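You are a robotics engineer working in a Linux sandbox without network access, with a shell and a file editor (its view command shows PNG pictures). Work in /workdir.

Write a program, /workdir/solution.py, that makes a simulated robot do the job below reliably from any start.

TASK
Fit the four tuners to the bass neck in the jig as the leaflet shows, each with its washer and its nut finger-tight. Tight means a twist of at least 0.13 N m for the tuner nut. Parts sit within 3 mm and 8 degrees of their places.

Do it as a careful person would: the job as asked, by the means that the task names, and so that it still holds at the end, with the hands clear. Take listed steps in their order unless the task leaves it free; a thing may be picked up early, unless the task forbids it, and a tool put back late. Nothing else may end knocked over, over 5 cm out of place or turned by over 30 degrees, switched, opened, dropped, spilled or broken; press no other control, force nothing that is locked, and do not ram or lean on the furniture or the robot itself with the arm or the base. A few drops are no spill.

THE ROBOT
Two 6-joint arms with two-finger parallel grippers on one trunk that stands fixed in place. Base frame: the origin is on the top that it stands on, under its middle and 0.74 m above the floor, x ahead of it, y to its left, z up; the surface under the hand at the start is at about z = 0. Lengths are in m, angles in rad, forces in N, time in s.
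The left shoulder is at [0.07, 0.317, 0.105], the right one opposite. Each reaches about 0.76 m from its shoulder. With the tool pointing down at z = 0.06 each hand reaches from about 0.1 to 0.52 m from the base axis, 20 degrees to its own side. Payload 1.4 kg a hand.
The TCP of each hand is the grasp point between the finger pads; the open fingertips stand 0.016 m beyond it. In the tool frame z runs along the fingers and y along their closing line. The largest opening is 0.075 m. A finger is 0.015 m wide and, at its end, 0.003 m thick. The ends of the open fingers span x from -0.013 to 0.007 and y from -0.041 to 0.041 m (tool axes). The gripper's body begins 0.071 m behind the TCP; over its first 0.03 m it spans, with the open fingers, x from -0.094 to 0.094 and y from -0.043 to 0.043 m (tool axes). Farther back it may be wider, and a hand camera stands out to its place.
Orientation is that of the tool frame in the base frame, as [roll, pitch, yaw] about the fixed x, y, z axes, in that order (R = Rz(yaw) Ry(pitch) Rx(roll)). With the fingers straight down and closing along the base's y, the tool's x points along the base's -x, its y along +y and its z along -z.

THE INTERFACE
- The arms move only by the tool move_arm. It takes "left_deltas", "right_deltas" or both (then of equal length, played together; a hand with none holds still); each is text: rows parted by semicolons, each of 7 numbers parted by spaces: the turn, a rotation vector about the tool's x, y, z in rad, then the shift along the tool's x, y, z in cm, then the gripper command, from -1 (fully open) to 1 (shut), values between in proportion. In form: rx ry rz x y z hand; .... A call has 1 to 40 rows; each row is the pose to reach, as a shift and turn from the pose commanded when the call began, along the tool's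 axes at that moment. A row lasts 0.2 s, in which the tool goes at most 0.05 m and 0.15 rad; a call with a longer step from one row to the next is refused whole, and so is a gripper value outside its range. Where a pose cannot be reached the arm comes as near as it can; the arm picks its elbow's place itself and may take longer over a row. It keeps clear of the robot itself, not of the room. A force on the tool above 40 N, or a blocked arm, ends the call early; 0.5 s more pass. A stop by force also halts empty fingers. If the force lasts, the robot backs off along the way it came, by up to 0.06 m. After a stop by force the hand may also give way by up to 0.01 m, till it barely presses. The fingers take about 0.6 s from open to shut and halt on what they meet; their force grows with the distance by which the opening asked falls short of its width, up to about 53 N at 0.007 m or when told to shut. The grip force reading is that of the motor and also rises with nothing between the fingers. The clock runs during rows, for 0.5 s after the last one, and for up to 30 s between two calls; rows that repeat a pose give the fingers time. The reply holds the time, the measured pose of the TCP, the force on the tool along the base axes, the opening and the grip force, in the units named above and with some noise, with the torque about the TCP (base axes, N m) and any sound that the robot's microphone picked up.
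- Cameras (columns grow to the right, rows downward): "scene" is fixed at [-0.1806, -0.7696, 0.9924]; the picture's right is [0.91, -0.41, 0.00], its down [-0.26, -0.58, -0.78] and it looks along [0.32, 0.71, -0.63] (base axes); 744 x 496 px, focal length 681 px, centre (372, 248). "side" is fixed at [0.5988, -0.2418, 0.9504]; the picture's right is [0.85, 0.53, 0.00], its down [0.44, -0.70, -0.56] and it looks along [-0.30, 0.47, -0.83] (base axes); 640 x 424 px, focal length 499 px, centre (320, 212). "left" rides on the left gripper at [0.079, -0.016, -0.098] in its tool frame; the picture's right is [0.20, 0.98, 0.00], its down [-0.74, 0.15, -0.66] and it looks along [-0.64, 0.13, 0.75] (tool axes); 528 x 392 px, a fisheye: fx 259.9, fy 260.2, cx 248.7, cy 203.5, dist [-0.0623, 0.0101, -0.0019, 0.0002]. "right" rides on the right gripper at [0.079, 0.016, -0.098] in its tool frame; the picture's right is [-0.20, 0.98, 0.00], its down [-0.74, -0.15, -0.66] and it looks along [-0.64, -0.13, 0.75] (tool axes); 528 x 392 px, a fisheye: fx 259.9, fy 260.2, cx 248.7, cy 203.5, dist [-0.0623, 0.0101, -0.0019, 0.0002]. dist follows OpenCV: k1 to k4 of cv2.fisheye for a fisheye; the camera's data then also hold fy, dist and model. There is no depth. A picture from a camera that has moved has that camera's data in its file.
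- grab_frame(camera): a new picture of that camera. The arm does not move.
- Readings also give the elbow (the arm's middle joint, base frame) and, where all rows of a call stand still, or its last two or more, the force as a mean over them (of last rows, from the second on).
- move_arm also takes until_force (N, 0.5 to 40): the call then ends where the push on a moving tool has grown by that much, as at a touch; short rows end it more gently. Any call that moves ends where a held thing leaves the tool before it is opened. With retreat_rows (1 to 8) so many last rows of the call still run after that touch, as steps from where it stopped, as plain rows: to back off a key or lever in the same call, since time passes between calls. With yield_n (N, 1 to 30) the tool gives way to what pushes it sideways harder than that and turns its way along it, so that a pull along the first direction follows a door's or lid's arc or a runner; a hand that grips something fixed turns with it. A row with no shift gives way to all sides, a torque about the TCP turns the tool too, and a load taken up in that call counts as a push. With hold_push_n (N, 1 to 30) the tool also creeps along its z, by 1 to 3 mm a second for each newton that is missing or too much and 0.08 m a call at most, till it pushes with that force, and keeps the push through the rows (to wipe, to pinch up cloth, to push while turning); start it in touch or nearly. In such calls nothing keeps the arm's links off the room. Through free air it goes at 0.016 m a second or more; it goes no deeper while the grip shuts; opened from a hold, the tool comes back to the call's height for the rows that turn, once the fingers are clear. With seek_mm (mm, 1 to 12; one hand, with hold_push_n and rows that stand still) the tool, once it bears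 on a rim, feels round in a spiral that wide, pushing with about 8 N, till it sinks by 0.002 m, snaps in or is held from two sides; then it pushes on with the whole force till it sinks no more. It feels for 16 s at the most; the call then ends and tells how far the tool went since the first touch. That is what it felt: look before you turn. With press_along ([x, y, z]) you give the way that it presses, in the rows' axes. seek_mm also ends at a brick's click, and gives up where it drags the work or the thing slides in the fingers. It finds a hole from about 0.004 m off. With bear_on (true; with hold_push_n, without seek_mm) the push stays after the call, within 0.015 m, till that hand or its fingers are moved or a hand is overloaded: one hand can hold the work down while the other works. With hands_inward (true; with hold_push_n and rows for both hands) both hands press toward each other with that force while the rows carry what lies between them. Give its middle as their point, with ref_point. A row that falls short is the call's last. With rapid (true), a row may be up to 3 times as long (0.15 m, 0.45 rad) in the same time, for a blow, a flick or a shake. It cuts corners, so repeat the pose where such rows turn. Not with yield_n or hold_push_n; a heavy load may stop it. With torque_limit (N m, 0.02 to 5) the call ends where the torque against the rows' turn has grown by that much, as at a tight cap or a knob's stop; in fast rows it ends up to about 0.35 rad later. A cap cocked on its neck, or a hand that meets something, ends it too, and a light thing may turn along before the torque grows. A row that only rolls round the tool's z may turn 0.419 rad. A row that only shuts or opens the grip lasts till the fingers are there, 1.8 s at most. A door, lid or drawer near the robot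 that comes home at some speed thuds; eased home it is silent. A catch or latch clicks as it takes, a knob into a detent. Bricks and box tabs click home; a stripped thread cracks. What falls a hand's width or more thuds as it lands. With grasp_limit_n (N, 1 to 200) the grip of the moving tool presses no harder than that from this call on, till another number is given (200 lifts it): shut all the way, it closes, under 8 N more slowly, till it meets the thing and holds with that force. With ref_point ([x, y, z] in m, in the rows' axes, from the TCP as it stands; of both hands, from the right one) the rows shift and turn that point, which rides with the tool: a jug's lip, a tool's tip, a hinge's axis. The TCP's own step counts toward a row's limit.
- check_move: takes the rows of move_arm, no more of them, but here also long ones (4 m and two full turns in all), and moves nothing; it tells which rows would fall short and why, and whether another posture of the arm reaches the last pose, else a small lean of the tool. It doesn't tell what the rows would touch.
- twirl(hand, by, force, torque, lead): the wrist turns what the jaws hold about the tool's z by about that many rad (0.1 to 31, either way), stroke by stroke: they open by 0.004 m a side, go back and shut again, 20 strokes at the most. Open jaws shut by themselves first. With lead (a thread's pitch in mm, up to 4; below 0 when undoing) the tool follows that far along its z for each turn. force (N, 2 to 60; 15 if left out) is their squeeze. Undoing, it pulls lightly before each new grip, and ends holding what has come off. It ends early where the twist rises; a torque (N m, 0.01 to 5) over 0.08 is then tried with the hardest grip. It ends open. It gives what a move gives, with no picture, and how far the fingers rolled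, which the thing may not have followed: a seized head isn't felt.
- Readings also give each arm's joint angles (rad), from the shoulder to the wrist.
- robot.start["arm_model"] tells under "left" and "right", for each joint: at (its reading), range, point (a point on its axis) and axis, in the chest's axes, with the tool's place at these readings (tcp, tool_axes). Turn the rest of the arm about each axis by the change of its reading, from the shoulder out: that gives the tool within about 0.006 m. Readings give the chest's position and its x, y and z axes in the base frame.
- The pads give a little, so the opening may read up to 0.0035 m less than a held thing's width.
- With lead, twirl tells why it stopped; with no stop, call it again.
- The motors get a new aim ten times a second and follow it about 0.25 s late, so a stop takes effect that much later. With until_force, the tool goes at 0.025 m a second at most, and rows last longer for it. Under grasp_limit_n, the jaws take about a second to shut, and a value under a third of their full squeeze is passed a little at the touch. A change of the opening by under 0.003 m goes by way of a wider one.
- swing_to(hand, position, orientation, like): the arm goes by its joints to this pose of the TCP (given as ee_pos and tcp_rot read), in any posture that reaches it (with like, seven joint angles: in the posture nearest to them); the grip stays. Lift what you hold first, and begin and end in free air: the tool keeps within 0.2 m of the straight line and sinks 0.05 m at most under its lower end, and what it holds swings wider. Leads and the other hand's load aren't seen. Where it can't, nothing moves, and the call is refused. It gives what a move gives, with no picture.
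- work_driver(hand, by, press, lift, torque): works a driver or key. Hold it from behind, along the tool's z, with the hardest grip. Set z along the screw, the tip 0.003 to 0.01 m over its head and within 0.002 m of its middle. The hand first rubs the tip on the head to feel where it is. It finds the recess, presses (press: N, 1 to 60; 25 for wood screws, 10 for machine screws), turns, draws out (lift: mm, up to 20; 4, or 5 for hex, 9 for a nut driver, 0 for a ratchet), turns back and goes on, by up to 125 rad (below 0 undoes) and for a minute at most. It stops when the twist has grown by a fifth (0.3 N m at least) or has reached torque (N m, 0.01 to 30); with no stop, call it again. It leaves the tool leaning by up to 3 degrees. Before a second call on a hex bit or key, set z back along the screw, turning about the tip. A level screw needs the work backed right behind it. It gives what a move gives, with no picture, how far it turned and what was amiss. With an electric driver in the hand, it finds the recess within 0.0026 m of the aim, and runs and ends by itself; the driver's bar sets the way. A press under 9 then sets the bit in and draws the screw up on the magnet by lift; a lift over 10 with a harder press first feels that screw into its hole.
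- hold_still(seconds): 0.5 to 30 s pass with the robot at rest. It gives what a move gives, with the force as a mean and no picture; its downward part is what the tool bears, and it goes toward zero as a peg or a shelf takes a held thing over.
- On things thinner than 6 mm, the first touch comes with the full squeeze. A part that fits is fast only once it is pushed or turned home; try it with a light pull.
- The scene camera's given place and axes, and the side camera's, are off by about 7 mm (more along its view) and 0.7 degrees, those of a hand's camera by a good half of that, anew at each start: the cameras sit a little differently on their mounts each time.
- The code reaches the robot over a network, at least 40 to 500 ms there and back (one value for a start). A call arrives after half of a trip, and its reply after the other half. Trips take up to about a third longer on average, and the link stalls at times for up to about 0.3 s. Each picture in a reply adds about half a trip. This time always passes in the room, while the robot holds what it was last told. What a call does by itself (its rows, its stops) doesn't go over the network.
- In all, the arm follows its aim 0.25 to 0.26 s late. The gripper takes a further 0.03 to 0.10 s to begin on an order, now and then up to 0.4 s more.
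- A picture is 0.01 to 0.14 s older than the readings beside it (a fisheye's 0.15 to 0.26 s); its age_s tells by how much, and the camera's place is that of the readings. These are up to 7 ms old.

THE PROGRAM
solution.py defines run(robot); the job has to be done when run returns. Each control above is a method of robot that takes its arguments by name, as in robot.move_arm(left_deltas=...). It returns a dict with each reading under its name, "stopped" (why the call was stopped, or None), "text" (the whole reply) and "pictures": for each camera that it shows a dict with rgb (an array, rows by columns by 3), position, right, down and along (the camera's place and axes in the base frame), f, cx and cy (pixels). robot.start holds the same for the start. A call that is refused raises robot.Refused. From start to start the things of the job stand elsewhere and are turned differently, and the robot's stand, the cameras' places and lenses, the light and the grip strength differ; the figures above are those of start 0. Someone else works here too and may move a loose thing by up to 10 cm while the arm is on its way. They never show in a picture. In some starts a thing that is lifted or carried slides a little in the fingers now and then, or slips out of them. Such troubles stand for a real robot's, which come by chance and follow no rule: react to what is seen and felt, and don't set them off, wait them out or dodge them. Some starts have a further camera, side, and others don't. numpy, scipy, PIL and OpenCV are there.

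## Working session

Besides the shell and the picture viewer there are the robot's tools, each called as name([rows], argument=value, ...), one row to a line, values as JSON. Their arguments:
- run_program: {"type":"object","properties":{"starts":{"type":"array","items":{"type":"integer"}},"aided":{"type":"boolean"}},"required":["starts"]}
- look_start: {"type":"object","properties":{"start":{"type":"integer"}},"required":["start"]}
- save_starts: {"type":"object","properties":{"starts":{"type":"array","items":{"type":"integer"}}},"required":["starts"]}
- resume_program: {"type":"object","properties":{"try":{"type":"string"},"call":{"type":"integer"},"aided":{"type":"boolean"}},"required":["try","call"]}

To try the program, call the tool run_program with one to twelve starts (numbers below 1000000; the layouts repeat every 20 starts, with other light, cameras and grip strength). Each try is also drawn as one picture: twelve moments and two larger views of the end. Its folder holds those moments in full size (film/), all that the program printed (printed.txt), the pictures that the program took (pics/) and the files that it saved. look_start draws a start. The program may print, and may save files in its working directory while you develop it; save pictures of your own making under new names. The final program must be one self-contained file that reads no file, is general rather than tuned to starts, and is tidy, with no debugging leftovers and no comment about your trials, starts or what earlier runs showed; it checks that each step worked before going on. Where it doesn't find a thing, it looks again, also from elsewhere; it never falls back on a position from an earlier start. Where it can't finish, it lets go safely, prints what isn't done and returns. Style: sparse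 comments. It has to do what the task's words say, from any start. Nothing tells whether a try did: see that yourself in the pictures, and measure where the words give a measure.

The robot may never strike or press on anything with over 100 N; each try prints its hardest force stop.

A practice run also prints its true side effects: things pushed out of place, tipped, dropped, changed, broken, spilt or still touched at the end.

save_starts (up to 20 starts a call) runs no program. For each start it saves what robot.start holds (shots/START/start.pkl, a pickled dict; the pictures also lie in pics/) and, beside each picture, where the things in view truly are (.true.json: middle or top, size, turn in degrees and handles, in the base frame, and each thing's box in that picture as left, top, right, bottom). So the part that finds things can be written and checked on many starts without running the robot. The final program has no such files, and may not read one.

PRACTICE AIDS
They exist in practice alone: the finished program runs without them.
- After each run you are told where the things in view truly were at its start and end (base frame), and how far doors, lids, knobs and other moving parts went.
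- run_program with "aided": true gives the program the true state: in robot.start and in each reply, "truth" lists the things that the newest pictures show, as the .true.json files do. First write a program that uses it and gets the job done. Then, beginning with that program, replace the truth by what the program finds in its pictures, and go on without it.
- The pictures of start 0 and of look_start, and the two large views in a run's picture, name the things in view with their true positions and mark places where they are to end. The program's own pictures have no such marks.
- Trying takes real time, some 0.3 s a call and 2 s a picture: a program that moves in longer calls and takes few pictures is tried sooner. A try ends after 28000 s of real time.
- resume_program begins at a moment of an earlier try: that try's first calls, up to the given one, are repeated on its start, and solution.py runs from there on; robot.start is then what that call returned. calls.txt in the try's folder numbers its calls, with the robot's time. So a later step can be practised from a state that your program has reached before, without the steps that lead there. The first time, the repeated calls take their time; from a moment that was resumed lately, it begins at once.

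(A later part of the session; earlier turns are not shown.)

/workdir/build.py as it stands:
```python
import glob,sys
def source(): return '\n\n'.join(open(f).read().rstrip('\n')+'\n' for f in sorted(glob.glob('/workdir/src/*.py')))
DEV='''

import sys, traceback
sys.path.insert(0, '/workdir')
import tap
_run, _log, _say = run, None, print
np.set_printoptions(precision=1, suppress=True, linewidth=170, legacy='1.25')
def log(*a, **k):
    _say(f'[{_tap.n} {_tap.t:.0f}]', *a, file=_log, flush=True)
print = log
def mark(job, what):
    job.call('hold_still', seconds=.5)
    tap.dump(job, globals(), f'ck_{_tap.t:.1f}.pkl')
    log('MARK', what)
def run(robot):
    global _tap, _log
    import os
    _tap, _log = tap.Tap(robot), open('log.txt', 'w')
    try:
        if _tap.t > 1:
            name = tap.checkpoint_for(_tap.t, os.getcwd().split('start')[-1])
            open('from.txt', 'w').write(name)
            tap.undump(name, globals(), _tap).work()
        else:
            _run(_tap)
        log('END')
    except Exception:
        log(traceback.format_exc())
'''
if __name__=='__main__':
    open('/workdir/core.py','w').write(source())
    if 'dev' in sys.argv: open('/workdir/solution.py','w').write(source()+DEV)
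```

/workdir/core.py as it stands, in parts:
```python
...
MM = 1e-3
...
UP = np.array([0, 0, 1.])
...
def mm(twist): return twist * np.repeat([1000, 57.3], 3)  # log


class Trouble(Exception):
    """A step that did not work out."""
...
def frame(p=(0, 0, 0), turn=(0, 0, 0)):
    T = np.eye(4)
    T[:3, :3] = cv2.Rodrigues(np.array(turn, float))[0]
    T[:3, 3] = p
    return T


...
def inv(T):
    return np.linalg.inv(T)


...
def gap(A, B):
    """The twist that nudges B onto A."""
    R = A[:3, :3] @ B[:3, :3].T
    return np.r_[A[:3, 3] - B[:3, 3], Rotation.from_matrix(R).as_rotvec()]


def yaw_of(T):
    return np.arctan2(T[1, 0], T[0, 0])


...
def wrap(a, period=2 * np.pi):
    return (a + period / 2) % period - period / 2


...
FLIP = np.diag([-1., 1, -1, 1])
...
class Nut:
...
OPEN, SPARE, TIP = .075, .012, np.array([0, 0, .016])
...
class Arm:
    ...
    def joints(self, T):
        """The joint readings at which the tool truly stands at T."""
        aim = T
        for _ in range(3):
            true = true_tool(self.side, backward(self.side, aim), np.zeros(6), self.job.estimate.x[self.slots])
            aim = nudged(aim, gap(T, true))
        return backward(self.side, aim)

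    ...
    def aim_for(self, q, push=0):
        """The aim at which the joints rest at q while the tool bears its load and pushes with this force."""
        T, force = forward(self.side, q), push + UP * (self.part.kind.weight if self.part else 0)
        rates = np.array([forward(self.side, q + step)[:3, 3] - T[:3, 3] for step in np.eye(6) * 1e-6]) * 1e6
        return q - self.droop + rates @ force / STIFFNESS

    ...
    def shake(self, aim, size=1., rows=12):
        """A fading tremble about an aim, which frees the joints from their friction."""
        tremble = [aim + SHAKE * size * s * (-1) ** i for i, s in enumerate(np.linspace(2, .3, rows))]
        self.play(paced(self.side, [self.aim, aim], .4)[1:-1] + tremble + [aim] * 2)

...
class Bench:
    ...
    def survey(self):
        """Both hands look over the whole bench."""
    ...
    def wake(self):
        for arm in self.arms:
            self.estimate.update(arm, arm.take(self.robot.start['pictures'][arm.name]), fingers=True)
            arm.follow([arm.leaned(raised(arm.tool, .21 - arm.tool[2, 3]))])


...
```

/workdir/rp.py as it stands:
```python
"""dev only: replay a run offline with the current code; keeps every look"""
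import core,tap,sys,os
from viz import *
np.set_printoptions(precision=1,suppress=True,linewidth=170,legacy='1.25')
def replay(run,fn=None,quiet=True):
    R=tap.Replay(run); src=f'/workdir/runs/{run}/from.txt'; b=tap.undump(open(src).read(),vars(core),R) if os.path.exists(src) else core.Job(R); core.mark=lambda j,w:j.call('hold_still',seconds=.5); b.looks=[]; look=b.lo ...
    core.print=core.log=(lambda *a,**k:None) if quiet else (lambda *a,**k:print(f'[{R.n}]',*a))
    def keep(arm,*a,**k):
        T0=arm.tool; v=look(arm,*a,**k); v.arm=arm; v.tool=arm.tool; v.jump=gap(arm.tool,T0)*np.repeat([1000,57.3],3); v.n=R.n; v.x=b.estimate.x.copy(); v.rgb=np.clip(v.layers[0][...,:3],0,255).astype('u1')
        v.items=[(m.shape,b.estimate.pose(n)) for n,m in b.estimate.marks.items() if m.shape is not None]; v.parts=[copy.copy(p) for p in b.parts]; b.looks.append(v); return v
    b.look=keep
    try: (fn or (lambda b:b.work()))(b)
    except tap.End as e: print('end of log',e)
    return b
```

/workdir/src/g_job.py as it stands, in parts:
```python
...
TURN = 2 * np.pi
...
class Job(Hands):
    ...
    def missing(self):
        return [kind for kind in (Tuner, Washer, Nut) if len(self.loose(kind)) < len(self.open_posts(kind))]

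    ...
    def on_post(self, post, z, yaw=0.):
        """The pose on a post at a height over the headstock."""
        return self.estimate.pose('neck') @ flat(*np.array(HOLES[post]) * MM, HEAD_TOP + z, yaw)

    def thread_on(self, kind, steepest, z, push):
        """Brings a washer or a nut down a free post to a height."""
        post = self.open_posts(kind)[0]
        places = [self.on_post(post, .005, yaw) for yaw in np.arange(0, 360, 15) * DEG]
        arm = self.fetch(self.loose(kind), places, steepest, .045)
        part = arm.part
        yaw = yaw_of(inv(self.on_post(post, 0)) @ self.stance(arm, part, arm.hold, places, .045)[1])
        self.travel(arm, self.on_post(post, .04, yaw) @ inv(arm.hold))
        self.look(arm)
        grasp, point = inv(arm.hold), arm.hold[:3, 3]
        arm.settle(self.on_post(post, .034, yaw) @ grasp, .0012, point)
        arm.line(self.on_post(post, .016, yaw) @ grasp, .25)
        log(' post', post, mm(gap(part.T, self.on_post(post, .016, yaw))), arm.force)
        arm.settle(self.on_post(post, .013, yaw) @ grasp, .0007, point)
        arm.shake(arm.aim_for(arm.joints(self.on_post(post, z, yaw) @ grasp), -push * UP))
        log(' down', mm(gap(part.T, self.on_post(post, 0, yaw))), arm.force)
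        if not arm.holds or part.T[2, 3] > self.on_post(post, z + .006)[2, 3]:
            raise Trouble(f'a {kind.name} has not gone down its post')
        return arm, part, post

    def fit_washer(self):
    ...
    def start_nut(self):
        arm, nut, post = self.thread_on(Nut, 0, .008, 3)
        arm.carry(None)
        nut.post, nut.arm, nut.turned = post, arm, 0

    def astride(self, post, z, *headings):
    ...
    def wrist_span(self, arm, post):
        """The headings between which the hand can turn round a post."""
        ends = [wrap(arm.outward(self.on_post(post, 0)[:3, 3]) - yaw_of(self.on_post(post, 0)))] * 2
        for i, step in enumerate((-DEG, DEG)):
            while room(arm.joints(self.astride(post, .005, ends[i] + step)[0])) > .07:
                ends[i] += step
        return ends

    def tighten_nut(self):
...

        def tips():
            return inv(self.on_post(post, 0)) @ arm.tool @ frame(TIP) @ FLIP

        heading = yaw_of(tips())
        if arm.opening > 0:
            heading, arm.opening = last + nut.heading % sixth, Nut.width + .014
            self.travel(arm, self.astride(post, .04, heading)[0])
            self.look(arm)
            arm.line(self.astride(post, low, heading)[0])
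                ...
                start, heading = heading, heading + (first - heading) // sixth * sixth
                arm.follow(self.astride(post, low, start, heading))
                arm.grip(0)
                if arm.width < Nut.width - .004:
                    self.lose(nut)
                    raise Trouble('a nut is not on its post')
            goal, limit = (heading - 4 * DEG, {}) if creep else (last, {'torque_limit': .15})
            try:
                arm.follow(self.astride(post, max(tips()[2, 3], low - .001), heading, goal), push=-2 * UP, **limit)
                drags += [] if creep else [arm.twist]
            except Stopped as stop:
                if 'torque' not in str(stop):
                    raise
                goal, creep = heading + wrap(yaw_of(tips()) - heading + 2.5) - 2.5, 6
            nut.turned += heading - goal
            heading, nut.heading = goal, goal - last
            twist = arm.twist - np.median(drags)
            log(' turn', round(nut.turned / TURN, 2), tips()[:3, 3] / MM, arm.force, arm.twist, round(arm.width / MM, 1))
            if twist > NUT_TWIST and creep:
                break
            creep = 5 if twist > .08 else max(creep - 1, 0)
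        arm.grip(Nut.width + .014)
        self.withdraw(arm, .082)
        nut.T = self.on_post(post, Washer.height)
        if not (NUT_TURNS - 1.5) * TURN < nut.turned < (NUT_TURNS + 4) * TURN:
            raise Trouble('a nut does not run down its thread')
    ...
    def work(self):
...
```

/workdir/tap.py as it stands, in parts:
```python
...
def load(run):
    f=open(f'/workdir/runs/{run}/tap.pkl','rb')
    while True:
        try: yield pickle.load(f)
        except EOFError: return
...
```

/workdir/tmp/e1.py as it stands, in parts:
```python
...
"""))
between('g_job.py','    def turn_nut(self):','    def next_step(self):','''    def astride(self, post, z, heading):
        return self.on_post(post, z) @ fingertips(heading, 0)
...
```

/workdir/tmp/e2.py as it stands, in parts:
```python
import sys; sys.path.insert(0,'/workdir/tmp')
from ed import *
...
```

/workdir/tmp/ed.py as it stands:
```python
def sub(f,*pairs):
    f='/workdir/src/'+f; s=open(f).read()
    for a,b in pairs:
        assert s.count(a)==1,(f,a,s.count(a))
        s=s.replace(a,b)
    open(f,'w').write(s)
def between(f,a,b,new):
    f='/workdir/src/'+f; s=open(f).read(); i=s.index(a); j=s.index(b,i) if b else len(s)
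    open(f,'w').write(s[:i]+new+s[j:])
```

```bash
cd /workdir && cat > tmp/e3.py <<'E'
import sys; sys.path.insert(0,'/workdir/tmp')
from ed import *
sub('g_job.py',
("""        arm.shake(arm.aim_for(arm.joints(self.on_post(post, z, yaw) @ grasp), -push * UP))
        log(' down', mm(gap(part.T, self.on_post(post, 0, yaw))), arm.force)
        if not arm.holds or part.T[2, 3] > self.on_post(post, z + .006)[2, 3]:
            raise Trouble(f'a {kind.name} has not gone down its post')
        return arm, part, post
""","""        for harder in (0, 1.5, 3):
            arm.shake(arm.aim_for(arm.joints(self.on_post(post, z, yaw) @ grasp), -(push + harder) * UP))
            log(' down', mm(gap(part.T, self.on_post(post, 0, yaw))), arm.force)
            if arm.holds and part.T[2, 3] < self.on_post(post, z + .003)[2, 3]:
                return arm, part, post
        raise Trouble(f'a {kind.name} has not gone down its post')
"""),
("""        nut.post, nut.arm, nut.turned = post, arm, 0
""","""        nut.post, nut.arm, nut.turned, nut.heading = post, arm, 0, yaw_of(self.tips(arm, post))

    def tips(self, arm, post):
        \"\"\"Where the fingertips stand and head, seen from the foot of a post.\"\"\"
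        return inv(self.on_post(post, 0)) @ arm.tool @ frame(TIP) @ FLIP
"""),
("""
        def tips():
            return inv(self.on_post(post, 0)) @ arm.tool @ frame(TIP) @ FLIP

        heading = yaw_of(tips())
        if arm.opening > 0:
            heading, arm.opening = last + nut.heading % sixth, Nut.width + .014
""","""        heading = last + (nut.heading - last + 1) % TURN - 1
        if arm.opening > 0:
            arm.opening = Nut.width + .014
"""),
("max(tips()[2, 3], low - .001)","max(self.tips(arm, post)[2, 3], low - .001)"),
("goal, creep = heading + wrap(yaw_of(tips()) - heading + 2.5) - 2.5, 6","goal, creep = last + (yaw_of(self.tips(arm, post)) - last + 1) % TURN - 1, 6"),
("heading, nut.heading = goal, goal - last","heading = nut.heading = goal"),
("tips()[:3, 3] / MM","self.tips(arm, post)[:3, 3] / MM"))
E
python tmp/e3.py && python build.py dev && df -h /workdir | tail -1 && du -sh runs && python - <<'E'
import tap
for n,kw,r in tap.load('016_start16'):
    if not isinstance(r,str) and r.get('stopped'): print(r['stopped'])
E
cat > tmp/sm.py <<'E'
"""offline smoke test: the survey on a recorded start, then planning only"""
import sys; sys.path.insert(0,'/workdir')
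from rp import *
def fn(b):
    b.wake(); b.survey(); print([(p.kind.name,(p.middle*1000).round()) for p in b.parts], b.missing(), b.glints)
    print(b.wrist_span(b.right,0) )
    b.work()
replay(sys.argv[1],fn,quiet=False)
E
python tmp/sm.py 013_start15 2>&1 | cut -c1-260 | head -50
```

```text
/dev/vda        252G  3.3G   78G   4% /
1.2G	runs
stopped in row 17 (right hand): the torque grew by the amount asked; the commanded pose is now the measured one
[5] right jig [ 256. -192.] 0.78
[5] look right {'jig'}  [-4.2 -8.5  2.9  1.8 -1.7  1.6]
[7] look right {'jig'}  [ 4.9 -0.7  2.4  0.4 -0.5  0.2]
[9] look right {'jig'}  [-0.6 -1.9  0.7 -0.  -0.1  0. ]
[11] look right {'jig'}  [ 0.6 -0.2 -0.2  0.  -0.1 -0.1]
[11] neck [ 466.2 -216.8] 0.59
[11] board [347.5  -3.5] 0.71
[13] look right {'neck', 'jig', 'board'}  [-0.9 -1.   0.1 -0.1 -0.   0. ]
[16] left jig [ 248. -216.] 0.79
[16] look left {'neck', 'jig', 'board'}  [ 8.7  3.9  0.4  2.4 -1.  -0.4]
[18] look left {'neck', 'jig', 'board'}  [-0.7 -0.4  1.  -0.1 -0.1  0.1]
[20] look left {'jig', 'board'}  [ 1.5  0.6 -0.3  0.1 -0.1  0.3]
[22] look left {'neck', 'jig', 'board'}  [-0.9 -0.1  0.4  0.   0.2  0.1]
[24] look left {'jig', 'board'}  [-0.7 -0.1 -0.1  0.   0.1 -0. ]
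[26] look left {'neck', 'board'}  [ 0.1  0.5  0.4 -0.  -0.   0. ]
[('washer', array([332., -62.,  16.])), ('washer', array([330., -22.,  16.])), ('washer', array([329.,  18.,  16.])), ('washer', array([328.,  58.,  16.])), ('tuner', array([339., 123.,  27.])), ('tuner', array([327., 267.,  27.])), ('tuner', array([321., 186.
[0.19513584525725403, 0.19513584525725403]
[26] shift nut right 0.0 [ 345.2 -168.3    0. ] 0 0
end of log 27 move_arm grab_frame
```

```bash
cd /workdir && grep -hE "\] (neck|board) \[" runs/00[89]*/log.txt runs/01[03]*/log.txt | awk '{print $3,$(NF-1),$NF}' | sort | tr '\n' ';'
```

```text
board 0.46 0.24;board 0.75 0.88;board 0.75 0.97;board 0.75 0.98;board 0.76 0.86;board 0.77 0.94;board 0.78 0.79;board 0.78 1.0;board 0.79 0.86;board 0.79 0.89;board 0.79 0.92;board 0.79 0.95;board 0.8 0.88;board 0.81 0.74;board 0.81 0.78;board 0.81 0.9;board 0.81 0.98;board 0.81 0.99;board 0.82 0.82;board 0.82 0.92;board 0.82 0.96;neck 0.25 0.34;neck 0.42 0.77;neck 0.42 0.81;neck 0.42 0.83;neck 0.45 0.54;neck 0.45 0.61;neck 0.45 0.64;neck 0.45 0.93;neck 0.46 0.97;neck 0.46 0.97;neck 0.46 0.97;neck 0.47 0.91;neck 0.47 0.93;neck 0.47 0.96;neck 0.48 0.89;neck 0.48 0.9;neck 0.49 0.78;neck 0.49 0.96;neck 0.52 0.8;neck 0.52 0.95;neck 0.53 0.96;
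```

run_program(starts=[20,21,22,23,24,25,26,27])

```text
start 20: the program ran to its end; ended at 1888 s after 770 calls; force stops 0; side effects: none; picture: runs/017_start20/film.png
truly, at the start (base frame, m): bass neck middle [0.471, 0.268, 0.016], turned -91.0 degrees; bass tuner middle [0.435, 0.572, 0.027], turned -88.0 degrees; tuner washer middle [0.337, 0.273, 0.016], turned 92.0 degrees; bass tuner middle [0.161, 0.475, 0.027], turned -73.0 degrees; tuner washer middle [0.339, 0.233, 0.016], turned 92.0 degrees; bass tuner middle [0.346, 0.419, 0.027], turned -96.0 degrees; tuner washer middle [0.34, 0.193, 0.016], turned 92.0 degrees; bass tuner middle [0.37, 0.346, 0.027], turned -95.0 degrees; tuner washer middle [0.341, 0.154, 0.016], turned 92.0 degrees; tuner nut middle [0.336, 0.541, 0.004], turned 142.0 degrees; tuner nut middle [0.338, 0.053, 0.004], turned 32.0 degrees; tuner nut middle [0.244, 0.331, 0.014], turned 160.0 degrees; tuner nut middle [0.284, 0.179, 0.009], turned -145.0 degrees; thumb nut middle [0.297, -0.304, 0.067], turned -90.0 degrees; scrap tray middle [0.392, -0.195, 0.016], turned -90.0 degrees; tube cage middle [0.297, -0.43, 0.123], turned -90.0 degrees
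truly, at the end (base frame, m): bass neck middle [0.479, 0.253, 0.016], turned -92.0 degrees; bass tuner middle [0.302, 0.004, 0.039], turned -90.0 degrees; tuner washer middle [0.337, 0.273, 0.016], turned 92.0 degrees; bass tuner middle [0.213, 0.052, 0.039], turned 90.0 degrees; tuner washer middle [0.339, 0.233, 0.016], turned 92.0 degrees; bass tuner middle [0.213, -0.007, 0.041], turned 90.0 degrees; tuner washer middle [0.34, 0.193, 0.016], turned 92.0 degrees; bass tuner middle [0.302, 0.062, 0.039], turned -90.0 degrees; tuner washer middle [0.341, 0.154, 0.016], turned 92.0 degrees; tuner nut middle [0.336, 0.541, 0.004], turned 142.0 degrees; tuner nut middle [0.383, 0.051, 0.004], turned 49.0 degrees; tuner nut middle [0.264, 0.534, 0.004], turned -165.0 degrees; tuner nut middle [0.284, 0.179, 0.009], turned -145.0 degrees; thumb nut middle [0.297, -0.304, 0.067], turned -90.0 degrees; tube cage middle [0.297, -0.43, 0.123], turned -90.0 degrees; new tube middle [0.297, -0.43, 0.102], turned -90.0 degrees

start 21: the program ran to its end; ended at 1434 s after 680 calls; force stops 0; side effects: none; picture: runs/017_start21/film.png
truly, at the start (base frame, m): bass neck middle [0.483, 0.046, 0.016], turned -90.0 degrees; bass tuner middle [0.38, 0.342, 0.027], turned 8.0 degrees; tuner washer middle [0.335, 0.106, 0.016], turned 86.0 degrees; bass tuner middle [0.357, 0.253, 0.027], turned -95.0 degrees; tuner washer middle [0.333, 0.067, 0.016], turned 86.0 degrees; bass tuner middle [0.385, 0.169, 0.027], turned -89.0 degrees; tuner washer middle [0.33, 0.027, 0.016], turned 86.0 degrees; bass tuner middle [0.265, 0.308, 0.027], turned 105.0 degrees; tuner washer middle [0.328, -0.013, 0.016], turned 86.0 degrees; tuner nut middle [0.363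, -0.133, 0.004], turned 28.0 degrees; tuner nut middle [0.282, 0.094, 0.01], turned -1.0 degrees; tuner nut middle [0.276, 0.144, 0.014], turned 148.0 degrees; tuner nut middle [0.179, 0.039, 0.004], turned -105.0 degrees; scrap tray middle [0.392, -0.395, 0.016], turned -90.0 degrees; blown tube middle [0.247, -0.405, 0.052], turned -90.0 degrees; tube rest middle [0.247, -0.405, 0.01], turned -90.0 degrees
truly, at the end (base frame, m): bass neck middle [0.258, 0.015, 0.04], turned -90.0 degrees; bass tuner middle [0.213, -0.206, 0.039], turned 89.0 degrees; tuner washer middle [0.335, 0.106, 0.016], turned 86.0 degrees; bass tuner middle [0.213, -0.148, 0.039], turned 89.0 degrees; tuner washer middle [0.333, 0.067, 0.016], turned 86.0 degrees; bass tuner middle [0.301, -0.138, 0.039], turned -89.0 degrees; tuner washer middle [0.33, 0.027, 0.016], turned 86.0 degrees; bass tuner middle [0.301, -0.196, 0.039], turned -89.0 degrees; tuner washer middle [0.328, -0.013, 0.016], turned 86.0 degrees; tuner nut middle [0.363, -0.133, 0.004], turned 28.0 degrees; tuner nut middle [0.186, 0.091, 0.01], turned 2.0 degrees; tuner nut middle [0.126, 0.11, 0.004], turned 111.0 degrees; tuner nut middle [0.179, 0.039, 0.004], turned -105.0 degrees; blown tube middle [0.247, -0.405, 0.052], turned -90.0 degrees; scrap tray middle [0.392, -0.395, 0.016], turned -90.0 degrees; tube rest middle [0.247, -0.405, 0.01], turned -90.0 degrees

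start 22: the program ran to its end; ended at 300 s after 151 calls; force stops 0; side effects: none; picture: runs/017_start22/film.png
truly, at the start (base frame, m): bass neck middle [0.469, 0.037, 0.016], turned -91.0 degrees; bass tuner middle [0.157, 0.224, 0.027], turned 80.0 degrees; tuner washer middle [0.338, 0.089, 0.016], turned 94.0 degrees; bass tuner middle [0.365, 0.287, 0.027], turned -113.0 degrees; tuner washer middle [0.341, 0.049, 0.016], turned 94.0 degrees; bass tuner middle [0.411, 0.384, 0.027], turned 50.0 degrees; tuner washer middle [0.343, 0.009, 0.016], turned 94.0 degrees; bass tuner middle [0.34, 0.192, 0.027], turned 140.0 degrees; tuner washer middle [0.346, -0.031, 0.016], turned 94.0 degrees; tuner nut middle [0.371, -0.088, 0.004], turned -52.0 degrees; tuner nut middle [0.378, -0.146, 0.004], turned 105.0 degrees; tuner nut middle [0.29, 0.007, 0.004], turned -113.0 degrees; tuner nut middle [0.247, -0.051, 0.014], turned -167.0 degrees; scrap tray middle [0.392, -0.395, 0.016], turned -90.0 degrees; blown tube middle [0.247, -0.405, 0.052], turned -90.0 degrees; tube rest middle [0.247, -0.405, 0.01], turned -90.0 degrees
truly, at the end (base frame, m): bass neck middle [0.469, 0.037, 0.016], turned -91.0 degrees; bass tuner middle [0.157, 0.224, 0.027], turned 80.0 degrees; tuner washer middle [0.338, 0.089, 0.016], turned 94.0 degrees; bass tuner middle [0.365, 0.287, 0.027], turned -113.0 degrees; tuner washer middle [0.341, 0.049, 0.016], turned 94.0 degrees; bass tuner middle [0.411, 0.384, 0.027], turned 50.0 degrees; tuner washer middle [0.343, 0.009, 0.016], turned 94.0 degrees; bass tuner middle [0.213, -0.206, 0.039], turned 89.0 degrees; tuner washer middle [0.346, -0.031, 0.016], turned 94.0 degrees; tuner nut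 middle [0.371, -0.088, 0.004], turned -52.0 degrees; tuner nut middle [0.378, -0.146, 0.004], turned 105.0 degrees; tuner nut middle [0.29, 0.007, 0.004], turned -113.0 degrees; tuner nut middle [0.183, -0.046, 0.004], turned -146.0 degrees; blown tube middle [0.247, -0.405, 0.052], turned -90.0 degrees; scrap tray middle [0.392, -0.395, 0.016], turned -90.0 degrees; tube rest middle [0.247, -0.405, 0.01], turned -90.0 degrees

start 23: the program ran to its end; ended at 378 s after 189 calls; force stops 0; side effects: none; picture: runs/017_start23/film.png
truly, at the start (base frame, m): bass neck middle [0.471, 0.014, 0.016], turned -89.0 degrees; bass tuner middle [0.197, 0.366, 0.027], turned 38.0 degrees; tuner washer middle [0.338, 0.075, 0.016], turned 90.0 degrees; bass tuner middle [0.366, 0.262, 0.027], turned -71.0 degrees; tuner washer middle [0.338, 0.035, 0.016], turned 90.0 degrees; bass tuner middle [0.344, 0.376, 0.027], turned 154.0 degrees; tuner washer middle [0.338, -0.005, 0.016], turned 90.0 degrees; bass tuner middle [0.365, 0.137, 0.027], turned -90.0 degrees; tuner washer middle [0.338, -0.045, 0.016], turned 90.0 degrees; tuner nut middle [0.287, 0.115, 0.01], turned 82.0 degrees; tuner nut middle [0.372, -0.099, 0.004], turned -121.0 degrees; tuner nut middle [0.285, 0.004, 0.009], turned 35.0 degrees; tuner nut middle [0.358, 0.187, 0.004], turned -63.0 degrees; scrap tray middle [0.392, -0.395, 0.016], turned -90.0 degrees; blown tube middle [0.247, -0.405, 0.052], turned -90.0 degrees; tube rest middle [0.247, -0.405, 0.01], turned -90.0 degrees
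truly, at the end (base frame, m): bass neck middle [0.471, 0.014, 0.016], turned -89.0 degrees; bass tuner middle [0.197, 0.366, 0.027], turned 38.0 degrees; tuner washer middle [0.338, 0.075, 0.016], turned 90.0 degrees; bass tuner middle [0.213, -0.148, 0.039], turned 89.0 degrees; tuner washer middle [0.338, 0.035, 0.016], turned 90.0 degrees; bass tuner middle [0.344, 0.376, 0.027], turned 154.0 degrees; tuner washer middle [0.338, -0.005, 0.016], turned 90.0 degrees; bass tuner middle [0.213, -0.206, 0.039], turned 90.0 degrees; tuner washer middle [0.338, -0.045, 0.016], turned 90.0 degrees; tuner nut middle [0.182, 0.085, 0.004], turned 134.0 degrees; tuner nut middle [0.372, -0.099, 0.004], turned -121.0 degrees; tuner nut middle [0.178, 0.001, 0.004], turned 90.0 degrees; tuner nut middle [0.358, 0.187, 0.004], turned -63.0 degrees; blown tube middle [0.247, -0.405, 0.052], turned -90.0 degrees; scrap tray middle [0.392, -0.395, 0.016], turned -90.0 degrees; tube rest middle [0.247, -0.405, 0.01], turned -90.0 degrees

start 24: the program ran to its end; ended at 337 s after 142 calls; force stops 0; side effects: none; picture: runs/017_start24/film.png
truly, at the start (base frame, m): bass neck middle [0.374, 0.028, 0.016], turned -90.0 degrees; bass tuner middle [0.293, 0.413, 0.027], turned 12.0 degrees; tuner washer middle [0.224, 0.115, 0.016], turned 96.0 degrees; bass tuner middle [0.265, 0.318, 0.027], turned -56.0 degrees; tuner washer middle [0.228, 0.076, 0.016], turned 96.0 degrees; bass tuner middle [0.249, 0.249, 0.027], turned -91.0 degrees; tuner washer middle [0.233, 0.036, 0.016], turned 96.0 degrees; bass tuner middle [0.252, 0.19, 0.027], turned -102.0 degrees; tuner washer middle [0.237, -0.004, 0.016], turned 96.0 degrees; tuner nut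 middle [0.293, -0.02, 0.008], turned 6.0 degrees; tuner nut middle [0.148, 0.202, 0.014], turned 137.0 degrees; tuner nut middle [0.171, 0.083, 0.014], turned -68.0 degrees; tuner nut middle [0.159, -0.028, 0.014], turned -171.0 degrees; scrap tray middle [0.292, -0.345, 0.016], turned -90.0 degrees; thumb nut middle [0.197, -0.454, 0.067], turned -90.0 degrees; bass neck leaflet middle [0.541, 0.069, 0.133], turned -90.0 degrees
truly, at the end (base frame, m): bass neck middle [0.374, 0.028, 0.016], turned -90.0 degrees; bass tuner middle [0.293, 0.413, 0.027], turned 12.0 degrees; tuner washer middle [0.224, 0.115, 0.016], turned 96.0 degrees; bass tuner middle [0.265, 0.318, 0.027], turned -56.0 degrees; tuner washer middle [0.228, 0.076, 0.016], turned 96.0 degrees; bass tuner middle [0.201, -0.145, 0.039], turned -89.0 degrees; tuner washer middle [0.233, 0.036, 0.016], turned 96.0 degrees; bass tuner middle [0.201, -0.088, 0.039], turned -90.0 degrees; tuner washer middle [0.237, -0.004, 0.016], turned 96.0 degrees; tuner nut middle [0.293, -0.02, 0.008], turned 6.0 degrees; tuner nut middle [0.255, -0.209, 0.004], turned 56.0 degrees; tuner nut middle [0.284, -0.147, 0.004], turned -108.0 degrees; tuner nut middle [0.282, -0.087, 0.004], turned 130.0 degrees; scrap tray middle [0.291, -0.352, 0.016], turned -88.0 degrees; blown tube middle [0.147, -0.355, 0.052], turned -90.0 degrees; thumb nut middle [0.197, -0.454, 0.067], turned -90.0 degrees

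start 25: the program ran to its end; ended at 1034 s after 483 calls; force stops 0; side effects: none; picture: runs/017_start25/film.png
truly, at the start (base frame, m): bass neck middle [0.478, 0.0, 0.016], turned -90.0 degrees; bass tuner middle [0.398, 0.365, 0.027], turned -123.0 degrees; tuner washer middle [0.334, 0.079, 0.016], turned 94.0 degrees; bass tuner middle [0.361, 0.244, 0.027], turned 90.0 degrees; tuner washer middle [0.337, 0.039, 0.016], turned 94.0 degrees; bass tuner middle [0.282, 0.32, 0.027], turned -136.0 degrees; tuner washer middle [0.34, -0.001, 0.016], turned 94.0 degrees; bass tuner middle [0.368, 0.142, 0.027], turned -89.0 degrees; tuner washer middle [0.343, -0.04, 0.016], turned 94.0 degrees; tuner nut middle [0.366, -0.113, 0.004], turned -74.0 degrees; tuner nut middle [0.295, 0.044, 0.004], turned 52.0 degrees; tuner nut middle [0.391, 0.048, 0.012], turned 161.0 degrees; tuner nut middle [0.309, 0.197, 0.004], turned 85.0 degrees; scrap tray middle [0.392, -0.395, 0.016], turned -90.0 degrees; blown tube middle [0.247, -0.405, 0.052], turned -90.0 degrees; tube rest middle [0.247, -0.405, 0.01], turned -90.0 degrees
truly, at the end (base frame, m): bass neck middle [0.478, 0.0, 0.016], turned -90.0 degrees; bass tuner middle [0.213, -0.15, 0.04], turned 90.0 degrees; tuner washer middle [0.334, 0.079, 0.016], turned 94.0 degrees; bass tuner middle [0.301, -0.196, 0.039], turned -90.0 degrees; tuner washer middle [0.337, 0.039, 0.016], turned 94.0 degrees; bass tuner middle [0.213, -0.207, 0.04], turned 90.0 degrees; tuner washer middle [0.34, -0.001, 0.016], turned 94.0 degrees; bass tuner middle [0.301, -0.138, 0.039], turned -89.0 degrees; tuner washer middle [0.343, -0.04, 0.016], turned 94.0 degrees; tuner nut middle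 [0.366, -0.113, 0.004], turned -74.0 degrees; tuner nut middle [0.178, 0.046, 0.004], turned 93.0 degrees; tuner nut middle [0.391, 0.048, 0.012], turned 161.0 degrees; tuner nut middle [0.18, 0.092, 0.004], turned 25.0 degrees; blown tube middle [0.247, -0.405, 0.052], turned -90.0 degrees; scrap tray middle [0.392, -0.395, 0.016], turned -90.0 degrees; tube rest middle [0.247, -0.405, 0.01], turned -90.0 degrees

start 26: the program ran to its end; ended at 1384 s after 511 calls; force stops 0; side effects: none; picture: runs/017_start26/film.png
truly, at the start (base frame, m): bass neck middle [0.466, -0.013, 0.016], turned -91.0 degrees; bass tuner middle [0.4, 0.358, 0.027], turned 87.0 degrees; tuner washer middle [0.342, 0.008, 0.016], turned 90.0 degrees; bass tuner middle [0.349, 0.296, 0.027], turned 83.0 degrees; tuner washer middle [0.342, -0.032, 0.016], turned 90.0 degrees; bass tuner middle [0.354, 0.215, 0.027], turned -112.0 degrees; tuner washer middle [0.342, -0.072, 0.016], turned 90.0 degrees; bass tuner middle [0.349, 0.128, 0.027], turned -96.0 degrees; tuner washer middle [0.342, -0.112, 0.016], turned 90.0 degrees; tuner nut middle [0.285, -0.081, 0.009], turned 94.0 degrees; tuner nut middle [0.246, -0.084, 0.014], turned -7.0 degrees; tuner nut middle [0.254, 0.128, 0.014], turned 138.0 degrees; tuner nut middle [0.194, -0.064, 0.004], turned 41.0 degrees; scrap tray middle [0.392, -0.395, 0.016], turned -90.0 degrees; blown tube middle [0.247, -0.405, 0.052], turned -90.0 degrees; tube rest middle [0.247, -0.405, 0.01], turned -90.0 degrees
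truly, at the end (base frame, m): bass neck middle [0.257, 0.016, 0.04], turned -90.0 degrees; bass tuner middle [0.212, -0.149, 0.039], turned 90.0 degrees; tuner washer middle [0.233, -0.154, 0.039], turned 77.0 degrees; bass tuner middle [0.301, -0.197, 0.039], turned -91.0 degrees; tuner washer middle [0.281, -0.132, 0.039], turned 78.0 degrees; bass tuner middle [0.213, -0.206, 0.039], turned 90.0 degrees; tuner washer middle [0.233, -0.212, 0.039], turned 78.0 degrees; bass tuner middle [0.301, -0.138, 0.039], turned -91.0 degrees; tuner washer middle [0.28, -0.19, 0.039], turned 77.0 degrees; tuner nut middle [0.285, -0.081, 0.009], turned 94.0 degrees; tuner nut middle [0.233, -0.212, 0.043], turned -85.0 degrees; tuner nut middle [0.281, -0.132, 0.043], turned -22.0 degrees; tuner nut middle [0.281, -0.19, 0.043], turned -84.0 degrees; blown tube middle [0.247, -0.405, 0.052], turned -90.0 degrees; scrap tray middle [0.392, -0.395, 0.016], turned -90.0 degrees; tube rest middle [0.247, -0.405, 0.01], turned -90.0 degrees

start 27: the program ran to its end; ended at 1732 s after 665 calls; force stops 0; side effects: none; picture: runs/017_start27/film.png
truly, at the start (base frame, m): bass neck middle [0.466, -0.03, 0.016], turned -89.0 degrees; bass tuner middle [0.407, 0.374, 0.027], turned 24.0 degrees; tuner washer middle [0.338, 0.075, 0.016], turned 90.0 degrees; bass tuner middle [0.352, 0.239, 0.027], turned -99.0 degrees; tuner washer middle [0.338, 0.035, 0.016], turned 90.0 degrees; bass tuner middle [0.355, 0.171, 0.027], turned -76.0 degrees; tuner washer middle [0.338, -0.005, 0.016], turned 90.0 degrees; bass tuner middle [0.311, 0.351, 0.027], turned 159.0 degrees; tuner washer middle [0.338, -0.045, 0.016], turned 90.0 degrees; tuner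 nut middle [0.25, 0.149, 0.014], turned -68.0 degrees; tuner nut middle [0.237, 0.192, 0.014], turned 78.0 degrees; tuner nut middle [0.371, -0.11, 0.004], turned 42.0 degrees; tuner nut middle [0.29, -0.048, 0.004], turned 113.0 degrees; scrap tray middle [0.392, -0.395, 0.016], turned -90.0 degrees; blown tube middle [0.247, -0.405, 0.052], turned -90.0 degrees; tube rest middle [0.247, -0.405, 0.01], turned -90.0 degrees
truly, at the end (base frame, m): bass neck middle [0.257, 0.016, 0.04], turned -90.0 degrees; bass tuner middle [0.301, -0.196, 0.039], turned -91.0 degrees; tuner washer middle [0.232, -0.154, 0.039], turned 11.0 degrees; bass tuner middle [0.213, -0.206, 0.039], turned 89.0 degrees; tuner washer middle [0.281, -0.132, 0.039], turned 56.0 degrees; bass tuner middle [0.301, -0.139, 0.039], turned -92.0 degrees; tuner washer middle [0.233, -0.213, 0.039], turned 61.0 degrees; bass tuner middle [0.212, -0.148, 0.039], turned 90.0 degrees; tuner washer middle [0.281, -0.19, 0.039], turned 72.0 degrees; tuner nut middle [0.281, -0.132, 0.043], turned 170.0 degrees; tuner nut middle [0.233, -0.212, 0.043], turned -80.0 degrees; tuner nut middle [0.281, -0.19, 0.043], turned 32.0 degrees; tuner nut middle [0.29, -0.048, 0.004], turned 113.0 degrees; blown tube middle [0.247, -0.405, 0.052], turned -90.0 degrees; scrap tray middle [0.392, -0.395, 0.016], turned -90.0 degrees; tube rest middle [0.247, -0.405, 0.01], turned -90.0 degrees
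```

```bash
cd /workdir
for s in 20 21 22 23 24 25 26 27; do echo "== $s"; grep -E "Trouble|Traceback|Error|Not done|All four" runs/017_start$s/log.txt | cut -c1-170 | awk '{k=$0; sub(/^\[[0-9 ]+\] /,"",k); if(k!=p) print; p=k}' | head -14; done
```

```text
== 20
[72 166] Trouble: the left arm stopped: stopped in row 15 (left hand): the arm was blocked; the commanded pose is now the measured one.
[75 173] Trouble: the left arm stopped: stopped in row 3 (left hand): the arm was blocked (forearm on something outside); the commanded pose is now the measured one.
[78 180] Trouble: the left arm stopped: stopped in row 3 (left hand): the arm was blocked; the commanded pose is now the measured one.
[181 469] Trouble: the fingers missed a tuner.
[213 544] Trouble: a nut is no longer where it was.
[226 574] Trouble: a tuner sits oddly in the fingers.
[381 965] Trouble: the headstock has caught on a tuner.
[770 1888] Not done: 1 neck to fit, 4 washers to put on, 4 nuts to tighten.
== 21
[237 531] Trouble: a tuner is no longer where it was.
[517 1082] Trouble: the neck is no longer where it was.
[565 1181] Trouble: the left arm stopped: out of reach.
[666 1405] Trouble: the right arm stopped: out of reach.
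[680 1434] Not done: 4 washers to put on, 4 nuts to tighten.
== 22
[93 192] Trouble: the left arm stopped: out of reach.
[151 300] Not done: 3 tuners to seat, 1 neck to fit, 4 washers to put on, 4 nuts to tighten.
== 23
[131 280] Trouble: the left arm stopped: out of reach.
[189 378] Not done: 2 tuners to seat, 1 neck to fit, 4 washers to put on, 4 nuts to tighten.
== 24
[127 276] Trouble: no part that is needed can be picked up.
[142 337] Not done: 2 tuners to seat, 1 neck to fit, 4 washers to put on, 4 nuts to tighten.
== 25
[105 228] Trouble: a tuner sits oddly in the fingers.
[155 329] Trouble: the right arm stopped: out of reach.
[159 335] Trouble: a tuner is no longer where it was.
[179 378] Trouble: a tuner sits oddly in the fingers.
[180 380] Trouble: the right arm stopped: out of reach.
[224 482] Trouble: a tuner is no longer where it was.
[359 786] Trouble: the neck is no longer where it was.
[483 1034] Not done: 1 neck to fit, 4 washers to put on, 4 nuts to tighten.
== 26
[495 1337] Trouble: no part that is needed can be picked up.
[511 1384] Not done: 1 nuts to tighten.
== 27
[87 172] Trouble: the left arm stopped: stopped in row 11 (left hand): the held thing left the tool; the commanded pose is now the measured one.
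[187 405] Trouble: a tuner sits oddly in the fingers.
[653 1712] Trouble: no part that is needed can be picked up.
[665 1732] Not done: 1 nuts to tighten.
```

```bash
cd /workdir && f(){ grep -v settle runs/017_start$1/log.txt | awk -v a=$2 -v b=$3 '{n=substr($1,2)+0; if(n>=a && n<=b) print}' | cut -c1-${4:-230}; }; echo 22; f 22 86 102; echo 23; f 23 126 134; echo 21; f 21 655 670; echo 25; f 25 150 160; cat > tmp/lg.sh <<'E'
#!/bin/bash
# lg.sh run from to [width]
grep -v settle /workdir/runs/$1/log.txt | awk -v a=$2 -v b=$3 '{n=substr($1,2)+0; if(n>=a && n<=b) print}' | cut -c1-${4:-200}
E
chmod +x tmp/lg.sh
```

```text
22
[86 177]  home 1 [-0.2 -0.4 -0.6  0.3  0.   0.2] [ 0.4  0.7 -0.1]
[89 181] MARK seat_tuner
[89 181] shift tuner left 0.3 [199.6 230.9   0. ] 0 0
[92 191] look left {'board', 'jig', 'neck'}  [-0.1 -0.3 -0.1 -0.   0.  -0.1]
[92 191]  confirm tuner 0.69 [ 0.2 -0.3  0.  -0.   0.  -0.9]
[93 192] chest axes: [[1.0, 0.0, 0.0], [0.0, 1.0, 0.0], [0.0, 0.0, 1.0]] None [ 0.2 -0.4  0.8]
[93 192] Trouble: the left arm stopped: out of reach.
[95 196] MARK recover
[95 196] shift tuner left 0.3 [199.8 230.6   0. ] 0 0
[97 200] look left {'board', 'jig', 'neck'}  [ 0.   0.1  0.1 -0.  -0.   0.1]
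[97 200]  confirm tuner 0.54 [-0.2 -0.4  0.  -0.  -0.  -0.2]
[98 202] chest axes: [[1.0, 0.0, 0.0], [0.0, 1.0, 0.0], [0.0, 0.0, 1.0]] None [0.  0.5 0.8]
[98 202] Trouble: the left arm stopped: out of reach.
[100 205] MARK recover
[100 205] shift tuner left 0.3 [199.7 230.2   0. ] 0 0
[102 209] look left {'board', 'jig', 'neck'}  [ 0.1  0.1  0.1 -0.  -0.   0.1]
[102 209]  confirm tuner 0.57 [-0.1 -0.5  0.   0.  -0.  -0.2]
23
[127 271] MARK seat_tuner
[127 271] shift tuner left 0.3 [203.8 362.7  -0. ] 0 0
[130 279] look left {'jig', 'neck', 'board'}  [-0.2 -0.3 -0.1 -0.   0.  -0.1]
[130 279]  confirm tuner 0.88 [ 0.2  0.3 -0.  -0.  -0.   0.6]
[131 280] chest axes: [[1.0, 0.0, 0.0], [0.0, 1.0, 0.0], [0.0, 0.0, 1.0]] None [-0.4 -0.9  0.6]
[131 280] Trouble: the left arm stopped: out of reach.
[133 283] MARK recover
[133 283] shift tuner left 0.3 [204.  363.1  -0. ] 0 0
21
[657 1384]  neck right 0.69 [-0.2  0.   0.2  0.  -0.1  0. ] on jig [-0.4 -1.3 26.9 -0.4 -0.3  0.1] [-1.6  1.8  0.2]
[662 1395] look right {'board', 'neck'}  [ 0.3  0.1  0.2  0.  -0.1 -0. ]
[664 1398] look right {'board', 'neck'}  [-0.2  0.1 -0.1 -0.   0.   0. ]
[664 1398]  neck at [ 0.2 -1.   1.  -0.1 -0.  -0.1]
[665 1400] MARK fit_neck
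[665 1400] fetch washer right 1.08 [  62.3 -162.5   -0. ] 0
[666 1405] chest axes: [[1.0, 0.0, 0.0], [0.0, 1.0, 0.0], [0.0, 0.0, 1.0]] None [ 2.2 12.2 16.9]
[666 1405] Trouble: the right arm stopped: out of reach.
[667 1406] MARK recover
[667 1406] fetch washer right 1.08 [  62.3 -162.5   -0. ] 0
[668 1409] chest axes: [[1.0, 0.0, 0.0], [0.0, 1.0, 0.0], [0.0, 0.0, 1.0]] None [ 2.5 11.5 15.6]
[668 1409] Trouble: the right arm stopped: out of reach.
[669 1410] MARK recover
[669 1410] fetch washer right 1.08 [  62.3 -162.5   -0. ] 0
[670 1412] chest axes: [[1.0, 0.0, 0.0], [0.0, 1.0, 0.0], [0.0, 0.0, 1.0]] None [ 2.1 10.9 15.5]
[670 1412] Trouble: the right arm stopped: out of reach.
25
[150 317] look right {'jig', 'board'}  [ 0.6  0.9  0.4  0.2 -0.1 -0. ]
[150 317]  hold 0.28 [-0.   2.1  0.1  1.3 -0.5  0.2] 9.5
[150 317] Trouble: a tuner sits oddly in the fingers.
[150 317]  to [150. -90.   0.]
[152 321] look right {'jig', 'neck', 'board'}  [ 0.4 -0.7  0.1 -0.1 -0.1 -0.1]
[152 321]  hold 0.56 [-0.3  2.   4.4  1.  -0.4 -2.2] 9.6
[153 324]  put [ 7.7 14.2 23.3] [ 1.6  2.2 19.3]
[155 329] chest axes: [[1.0, 0.0, 0.0], [0.0, 1.0, 0.0], [0.0, 0.0, 1.0]] None [0.7 0.  0.2]
[155 329] Trouble: the right arm stopped: out of reach.
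[157 332] MARK recover
[157 332] fetch tuner right 0.25 [157.4 -73.5  23.7] 5
[159 335] look right {'jig', 'neck', 'board'}  [ 0.6 -0.1  0.5  0.  -0.1 -0.1]
[159 335]  confirm tuner 0.0 [-1.  -2.1 -0.   0.  -0.   2.7]
[159 335] Trouble: a tuner is no longer where it was.
```

```bash
cd /workdir && cat > tmp/oor.py <<'E'
import sys; sys.path.insert(0,'/workdir')
import tap
for s,ns in ((22,[93]),(23,[131]),(21,[565,666]),(25,[155,180]),(20,[72,75])):
    for i,(n,kw,r) in enumerate(tap.load(f'017_start{s}')):
        if i in ns:
            print(s,i,[l for l in r['text'].split('\n') if not l.startswith(('chest','time')) and ('pos' in l or 'angles' in l or not l.startswith(('left_','right_')))])
E
python tmp/oor.py | cut -c1-900; grep -h "parts" runs/017_start2[0-7]/log.txt | cut -c1-330 | awk '!s[substr($0,12,60)]++' | head -24
```

```text
22 93 ['left_ee_pos: [0.1751, 0.218, 0.0696]', 'left_joint angles: [0.613, -0.284, 0.0, 2.295, 1.164, 1.536, -0.106]', "left hand out of reach, approached as far as the arm can: row 3 (row 3: the arm would meet the robot's body; short by 0.011 m and 0.0 rad)", 'right_ee_pos: [0.3357, -0.2606, 0.1996]', 'right_joint angles: [0.113, 0.063, 0.0, 1.445, 1.449, 1.55, 0.096]', "left joints allow a turn about the tool's z of: [2.094, -2.443]"]
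23 131 ['left_ee_pos: [0.2057, 0.3469, 0.056]', 'left_joint angles: [-0.319, -0.269, 0.0, 2.33, 1.066, 1.559, -0.014]', "left hand out of reach, approached as far as the arm can: row 4 (row 4: the arm would meet the robot's body; short by 0.006 m and 0.0 rad)", 'right_ee_pos: [0.3455, -0.295, 0.2009]', 'right_joint angles: [0.009, 0.101, 0.0, 1.398, 1.466, 1.553, -0.007]', "left joints allow a turn about the tool's z of: [0.0, -2.269]"]
21 565 ['left_ee_pos: [0.5102, 0.0369, 0.1302]', 'left_joint angles: [0.525, 0.923, 0.0, 0.463, 1.415, 1.339, -1.047]', 'left hand out of reach, approached as far as the arm can: row 22 (row 22: joint 4 at its end (1 is at the shoulder); short by 0.005 m and 0.035 rad)', 'right_ee_pos: [0.2906, -0.1765, 0.1504]', 'right_joint angles: [0.387, 0.045, 0.0, 1.674, 1.36, 1.536, 0.504]', "left joints allow a turn about the tool's z of: [0.873, 0.0]"]
21 666 ['left_ee_pos: [0.3391, 0.3372, 0.2001]', 'left_joint angles: [-0.122, 0.091, 0.0, 1.412, 1.468, 1.587, -0.012]', 'right_ee_pos: [0.0612, -0.2016, 0.1102]', 'right_joint angles: [1.461, -0.578, 0.0, 2.285, 1.372, 1.524, 0.038]', "right hand out of reach, approached as far as the arm can: row 17 (row 17: the arm would meet the robot's body; short by 0.031 m and 0.0 rad)", "right joints allow a turn about the tool's z of: [1.571, 0.0]"]
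25 155 ['left_ee_pos: [0.3463, 0.2877, 0.1989]', 'left_joint angles: [0.049, 0.108, 0.0, 1.398, 1.464, 1.583, 0.009]', 'right_ee_pos: [0.1589, -0.0759, 0.0689]', 'right_joint angles: [1.108, -0.01, 0.0, 2.049, 0.998, 1.532, 0.126]', "right hand out of reach, approached as far as the arm can: row 1 (row 1: the arm can't take that pose from this posture; short by 0.0 m and 0.07 rad)", "right joints allow a turn about the tool's z of: [1.92, -2.269]"]
25 180 ['left_ee_pos: [0.3452, 0.2883, 0.1992]', 'left_joint angles: [0.047, 0.105, 0.0, 1.401, 1.466, 1.585, 0.009]', 'right_ee_pos: [0.1804, -0.2282, 0.05]', 'right_joint angles: [0.471, -0.103, 0.0, 2.281, 1.154, 1.492, -0.091]', "right hand out of reach, approached as far as the arm can: row 3 (row 3: the arm would meet the robot's body; short by 0.004 m and 0.017 rad)", "right joints allow a turn about the tool's z of: [2.269, -2.094]"]
20 72 ['left_ee_pos: [0.2563, 0.5409, 0.0666]', 'left_joint angles: [-0.897, 0.281, 0.0, 1.728, 1.075, 1.545, -0.028]', 'right_ee_pos: [0.3398, -0.3082, 0.1997]', 'right_joint angles: [-0.014, 0.093, 0.0, 1.412, 1.475, 1.595, -0.005]', "left joints allow a turn about the tool's z of: [2.094, -2.094]", 'the left forearm leant on something, up to 14 N', 'stops so far: 1', 'stopped in row 15 (left hand): the arm was blocked; the commanded pose is now the measured one']
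20 75 ['left_ee_pos: [0.2624, 0.548, 0.0497]', 'left_joint angles: [-0.894, 0.291, 0.0, 1.78, 0.97, 1.545, -0.042]', 'right_ee_pos: [0.3398, -0.308, 0.1996]', 'right_joint angles: [-0.012, 0.093, 0.0, 1.412, 1.475, 1.595, -0.005]', "left joints allow a turn about the tool's z of: [2.094, -2.094]", 'the left forearm leant on something, up to 39 N', 'stops so far: 2', 'stopped in row 3 (left hand): the arm was blocked (forearm on something outside); the commanded pose is now the measured one']
[26 57] parts w[336 160  16] w[333 200  16] w[330 240  16] w[327 280  16] t[123 476  27] t[338 361  27] t[311 435  27] t[394 587  27] n[317 548   3] n[232 335  13] n[335  59   3]
[52 120] parts w[336 160  16] w[333 200  16] w[330 240  16] w[327 280  16] t[123 476  27] t[338 361  27] t[311 435  27] t[394 587  27] n[317 548   3] n[232 335  13] n[335  59   3] n[ 559 -246   10]
[211 538] parts w[336 160  16] w[333 200  16] w[330 240  16] w[327 280  16] t[234  -8  39] n[317 548   3] n[245 541   4] n[380  59   4] n[ 559 -246   10] n[275 178  13] t[282  16  43]
[409 1029] parts w[336 160  16] w[333 200  16] w[330 240  16] w[327 280  16] n[317 548   3] n[245 541   4] n[380  59   4] n[ 559 -246   10]
[27 56] parts w[340  40  16] w[348  79  16] w[356 118  16] t[395 182  27] t[379 272  27] t[427 325  27] t[335 326  27] n[302 164  13] n[191  73   4]
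[60 129] parts w[340  40  16] w[348  79  16] w[356 118  16] t[395 182  27] t[379 272  27] t[427 325  27] t[335 326  27] n[302 164  13] n[191  73   4] n[297 115   9] n[332   2  17] n[ 350 -123    4]
[135 300] parts w[340  40  16] w[348  79  16] w[356 118  16] t[379 272  27] t[427 325  27] t[335 326  27] n[149 149   4] n[191  73   4] n[204 129   4] n[332   2  17] n[ 350 -123    4]
[185 412] parts w[340  40  16] w[348  79  16] w[356 118  16] t[427 325  27] t[335 326  27] n[149 149   4] n[191  73   4] n[204 129   4] n[332   2  17] n[ 350 -123    4]
[266 589] parts w[340  40  16] w[348  79  16] w[356 118  16] n[149 149   4] n[191  73   4] n[204 129   4] n[332   2  17] n[ 350 -123    4] t[371 310  27]
[505 1060] parts w[340  40  16] w[348  79  16] w[356 118  16] n[149 149   4] n[191  73   4] n[204 129   4] n[332   2  17] n[ 350 -123    4]
[27 56] parts w[342 -32  16] w[344   8  16] w[346  48  16] w[348  88  16] t[379 201  27] t[380 298  27] t[200 231  27] n[ 361 -150    4] n[361 -92   4] n[242 -42  13] n[291  11   4]
[27 49] parts w[337 -29  16] w[337  11  16] w[337  51  16] w[337  91  16] t[356 409  27] t[343 160  27] t[204 363  27] t[343 277  27] n[371 -83   3] n[357 204   3]
[27 54] parts w[227  -5  16] w[224  35  16] w[222  75  16] w[219 116  16] t[232 200  27] t[228 255  27] t[247 310  27] t[296 389  27] n[146 205  14] n[165  85  14] n[149 -26  14]
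[27 52] parts w[337 -30  16] w[333  10  16] w[328  50  16] w[324  90  16] t[366 251  27] t[335 161  27] t[364 393  27] t[254 347  27] n[382  60  12] n[ 363 -101    3] n[295 207   3] n[286  54   3]
[168 353] parts w[337 -30  16] w[333  10  16] w[328  50  16] w[324  90  16] t[364 393  27] n[382  60  12] n[ 363 -101    3] n[170 100   4] n[170  50   4] t[160 -73  27]
[472 1007] parts w[337 -30  16] w[333  10  16] w[328  50  16] w[324  90  16] n[382  60  12] n[ 363 -101    3] n[170 100   4] n[170  50   4]
[27 46] parts w[ 338 -105   16] w[337 -65  16] w[336 -25  16] w[334  15  16] t[351 296  27] t[317 145  27] t[322 237  27] t[401 362  27] n[242 -80  13] n[242 133  13] n[189 -62   3]
[27 49] parts w[333 -30  16] w[336   9  16] w[339  49  16] w[342  89  16] t[348 382  27] t[344 187  27] t[348 264  27] t[433 362  27] n[361 -98   4] n[259 169  13] n[249 213  13] n[285 -31   4]
[97 189] parts w[333 -30  16] w[336   9  16] w[339  49  16] w[342  89  16] t[348 382  27] t[433 362  27] n[361 -98   4] n[191 120   4] n[181  60   4] n[285 -31   4] t[353 257  27]
```

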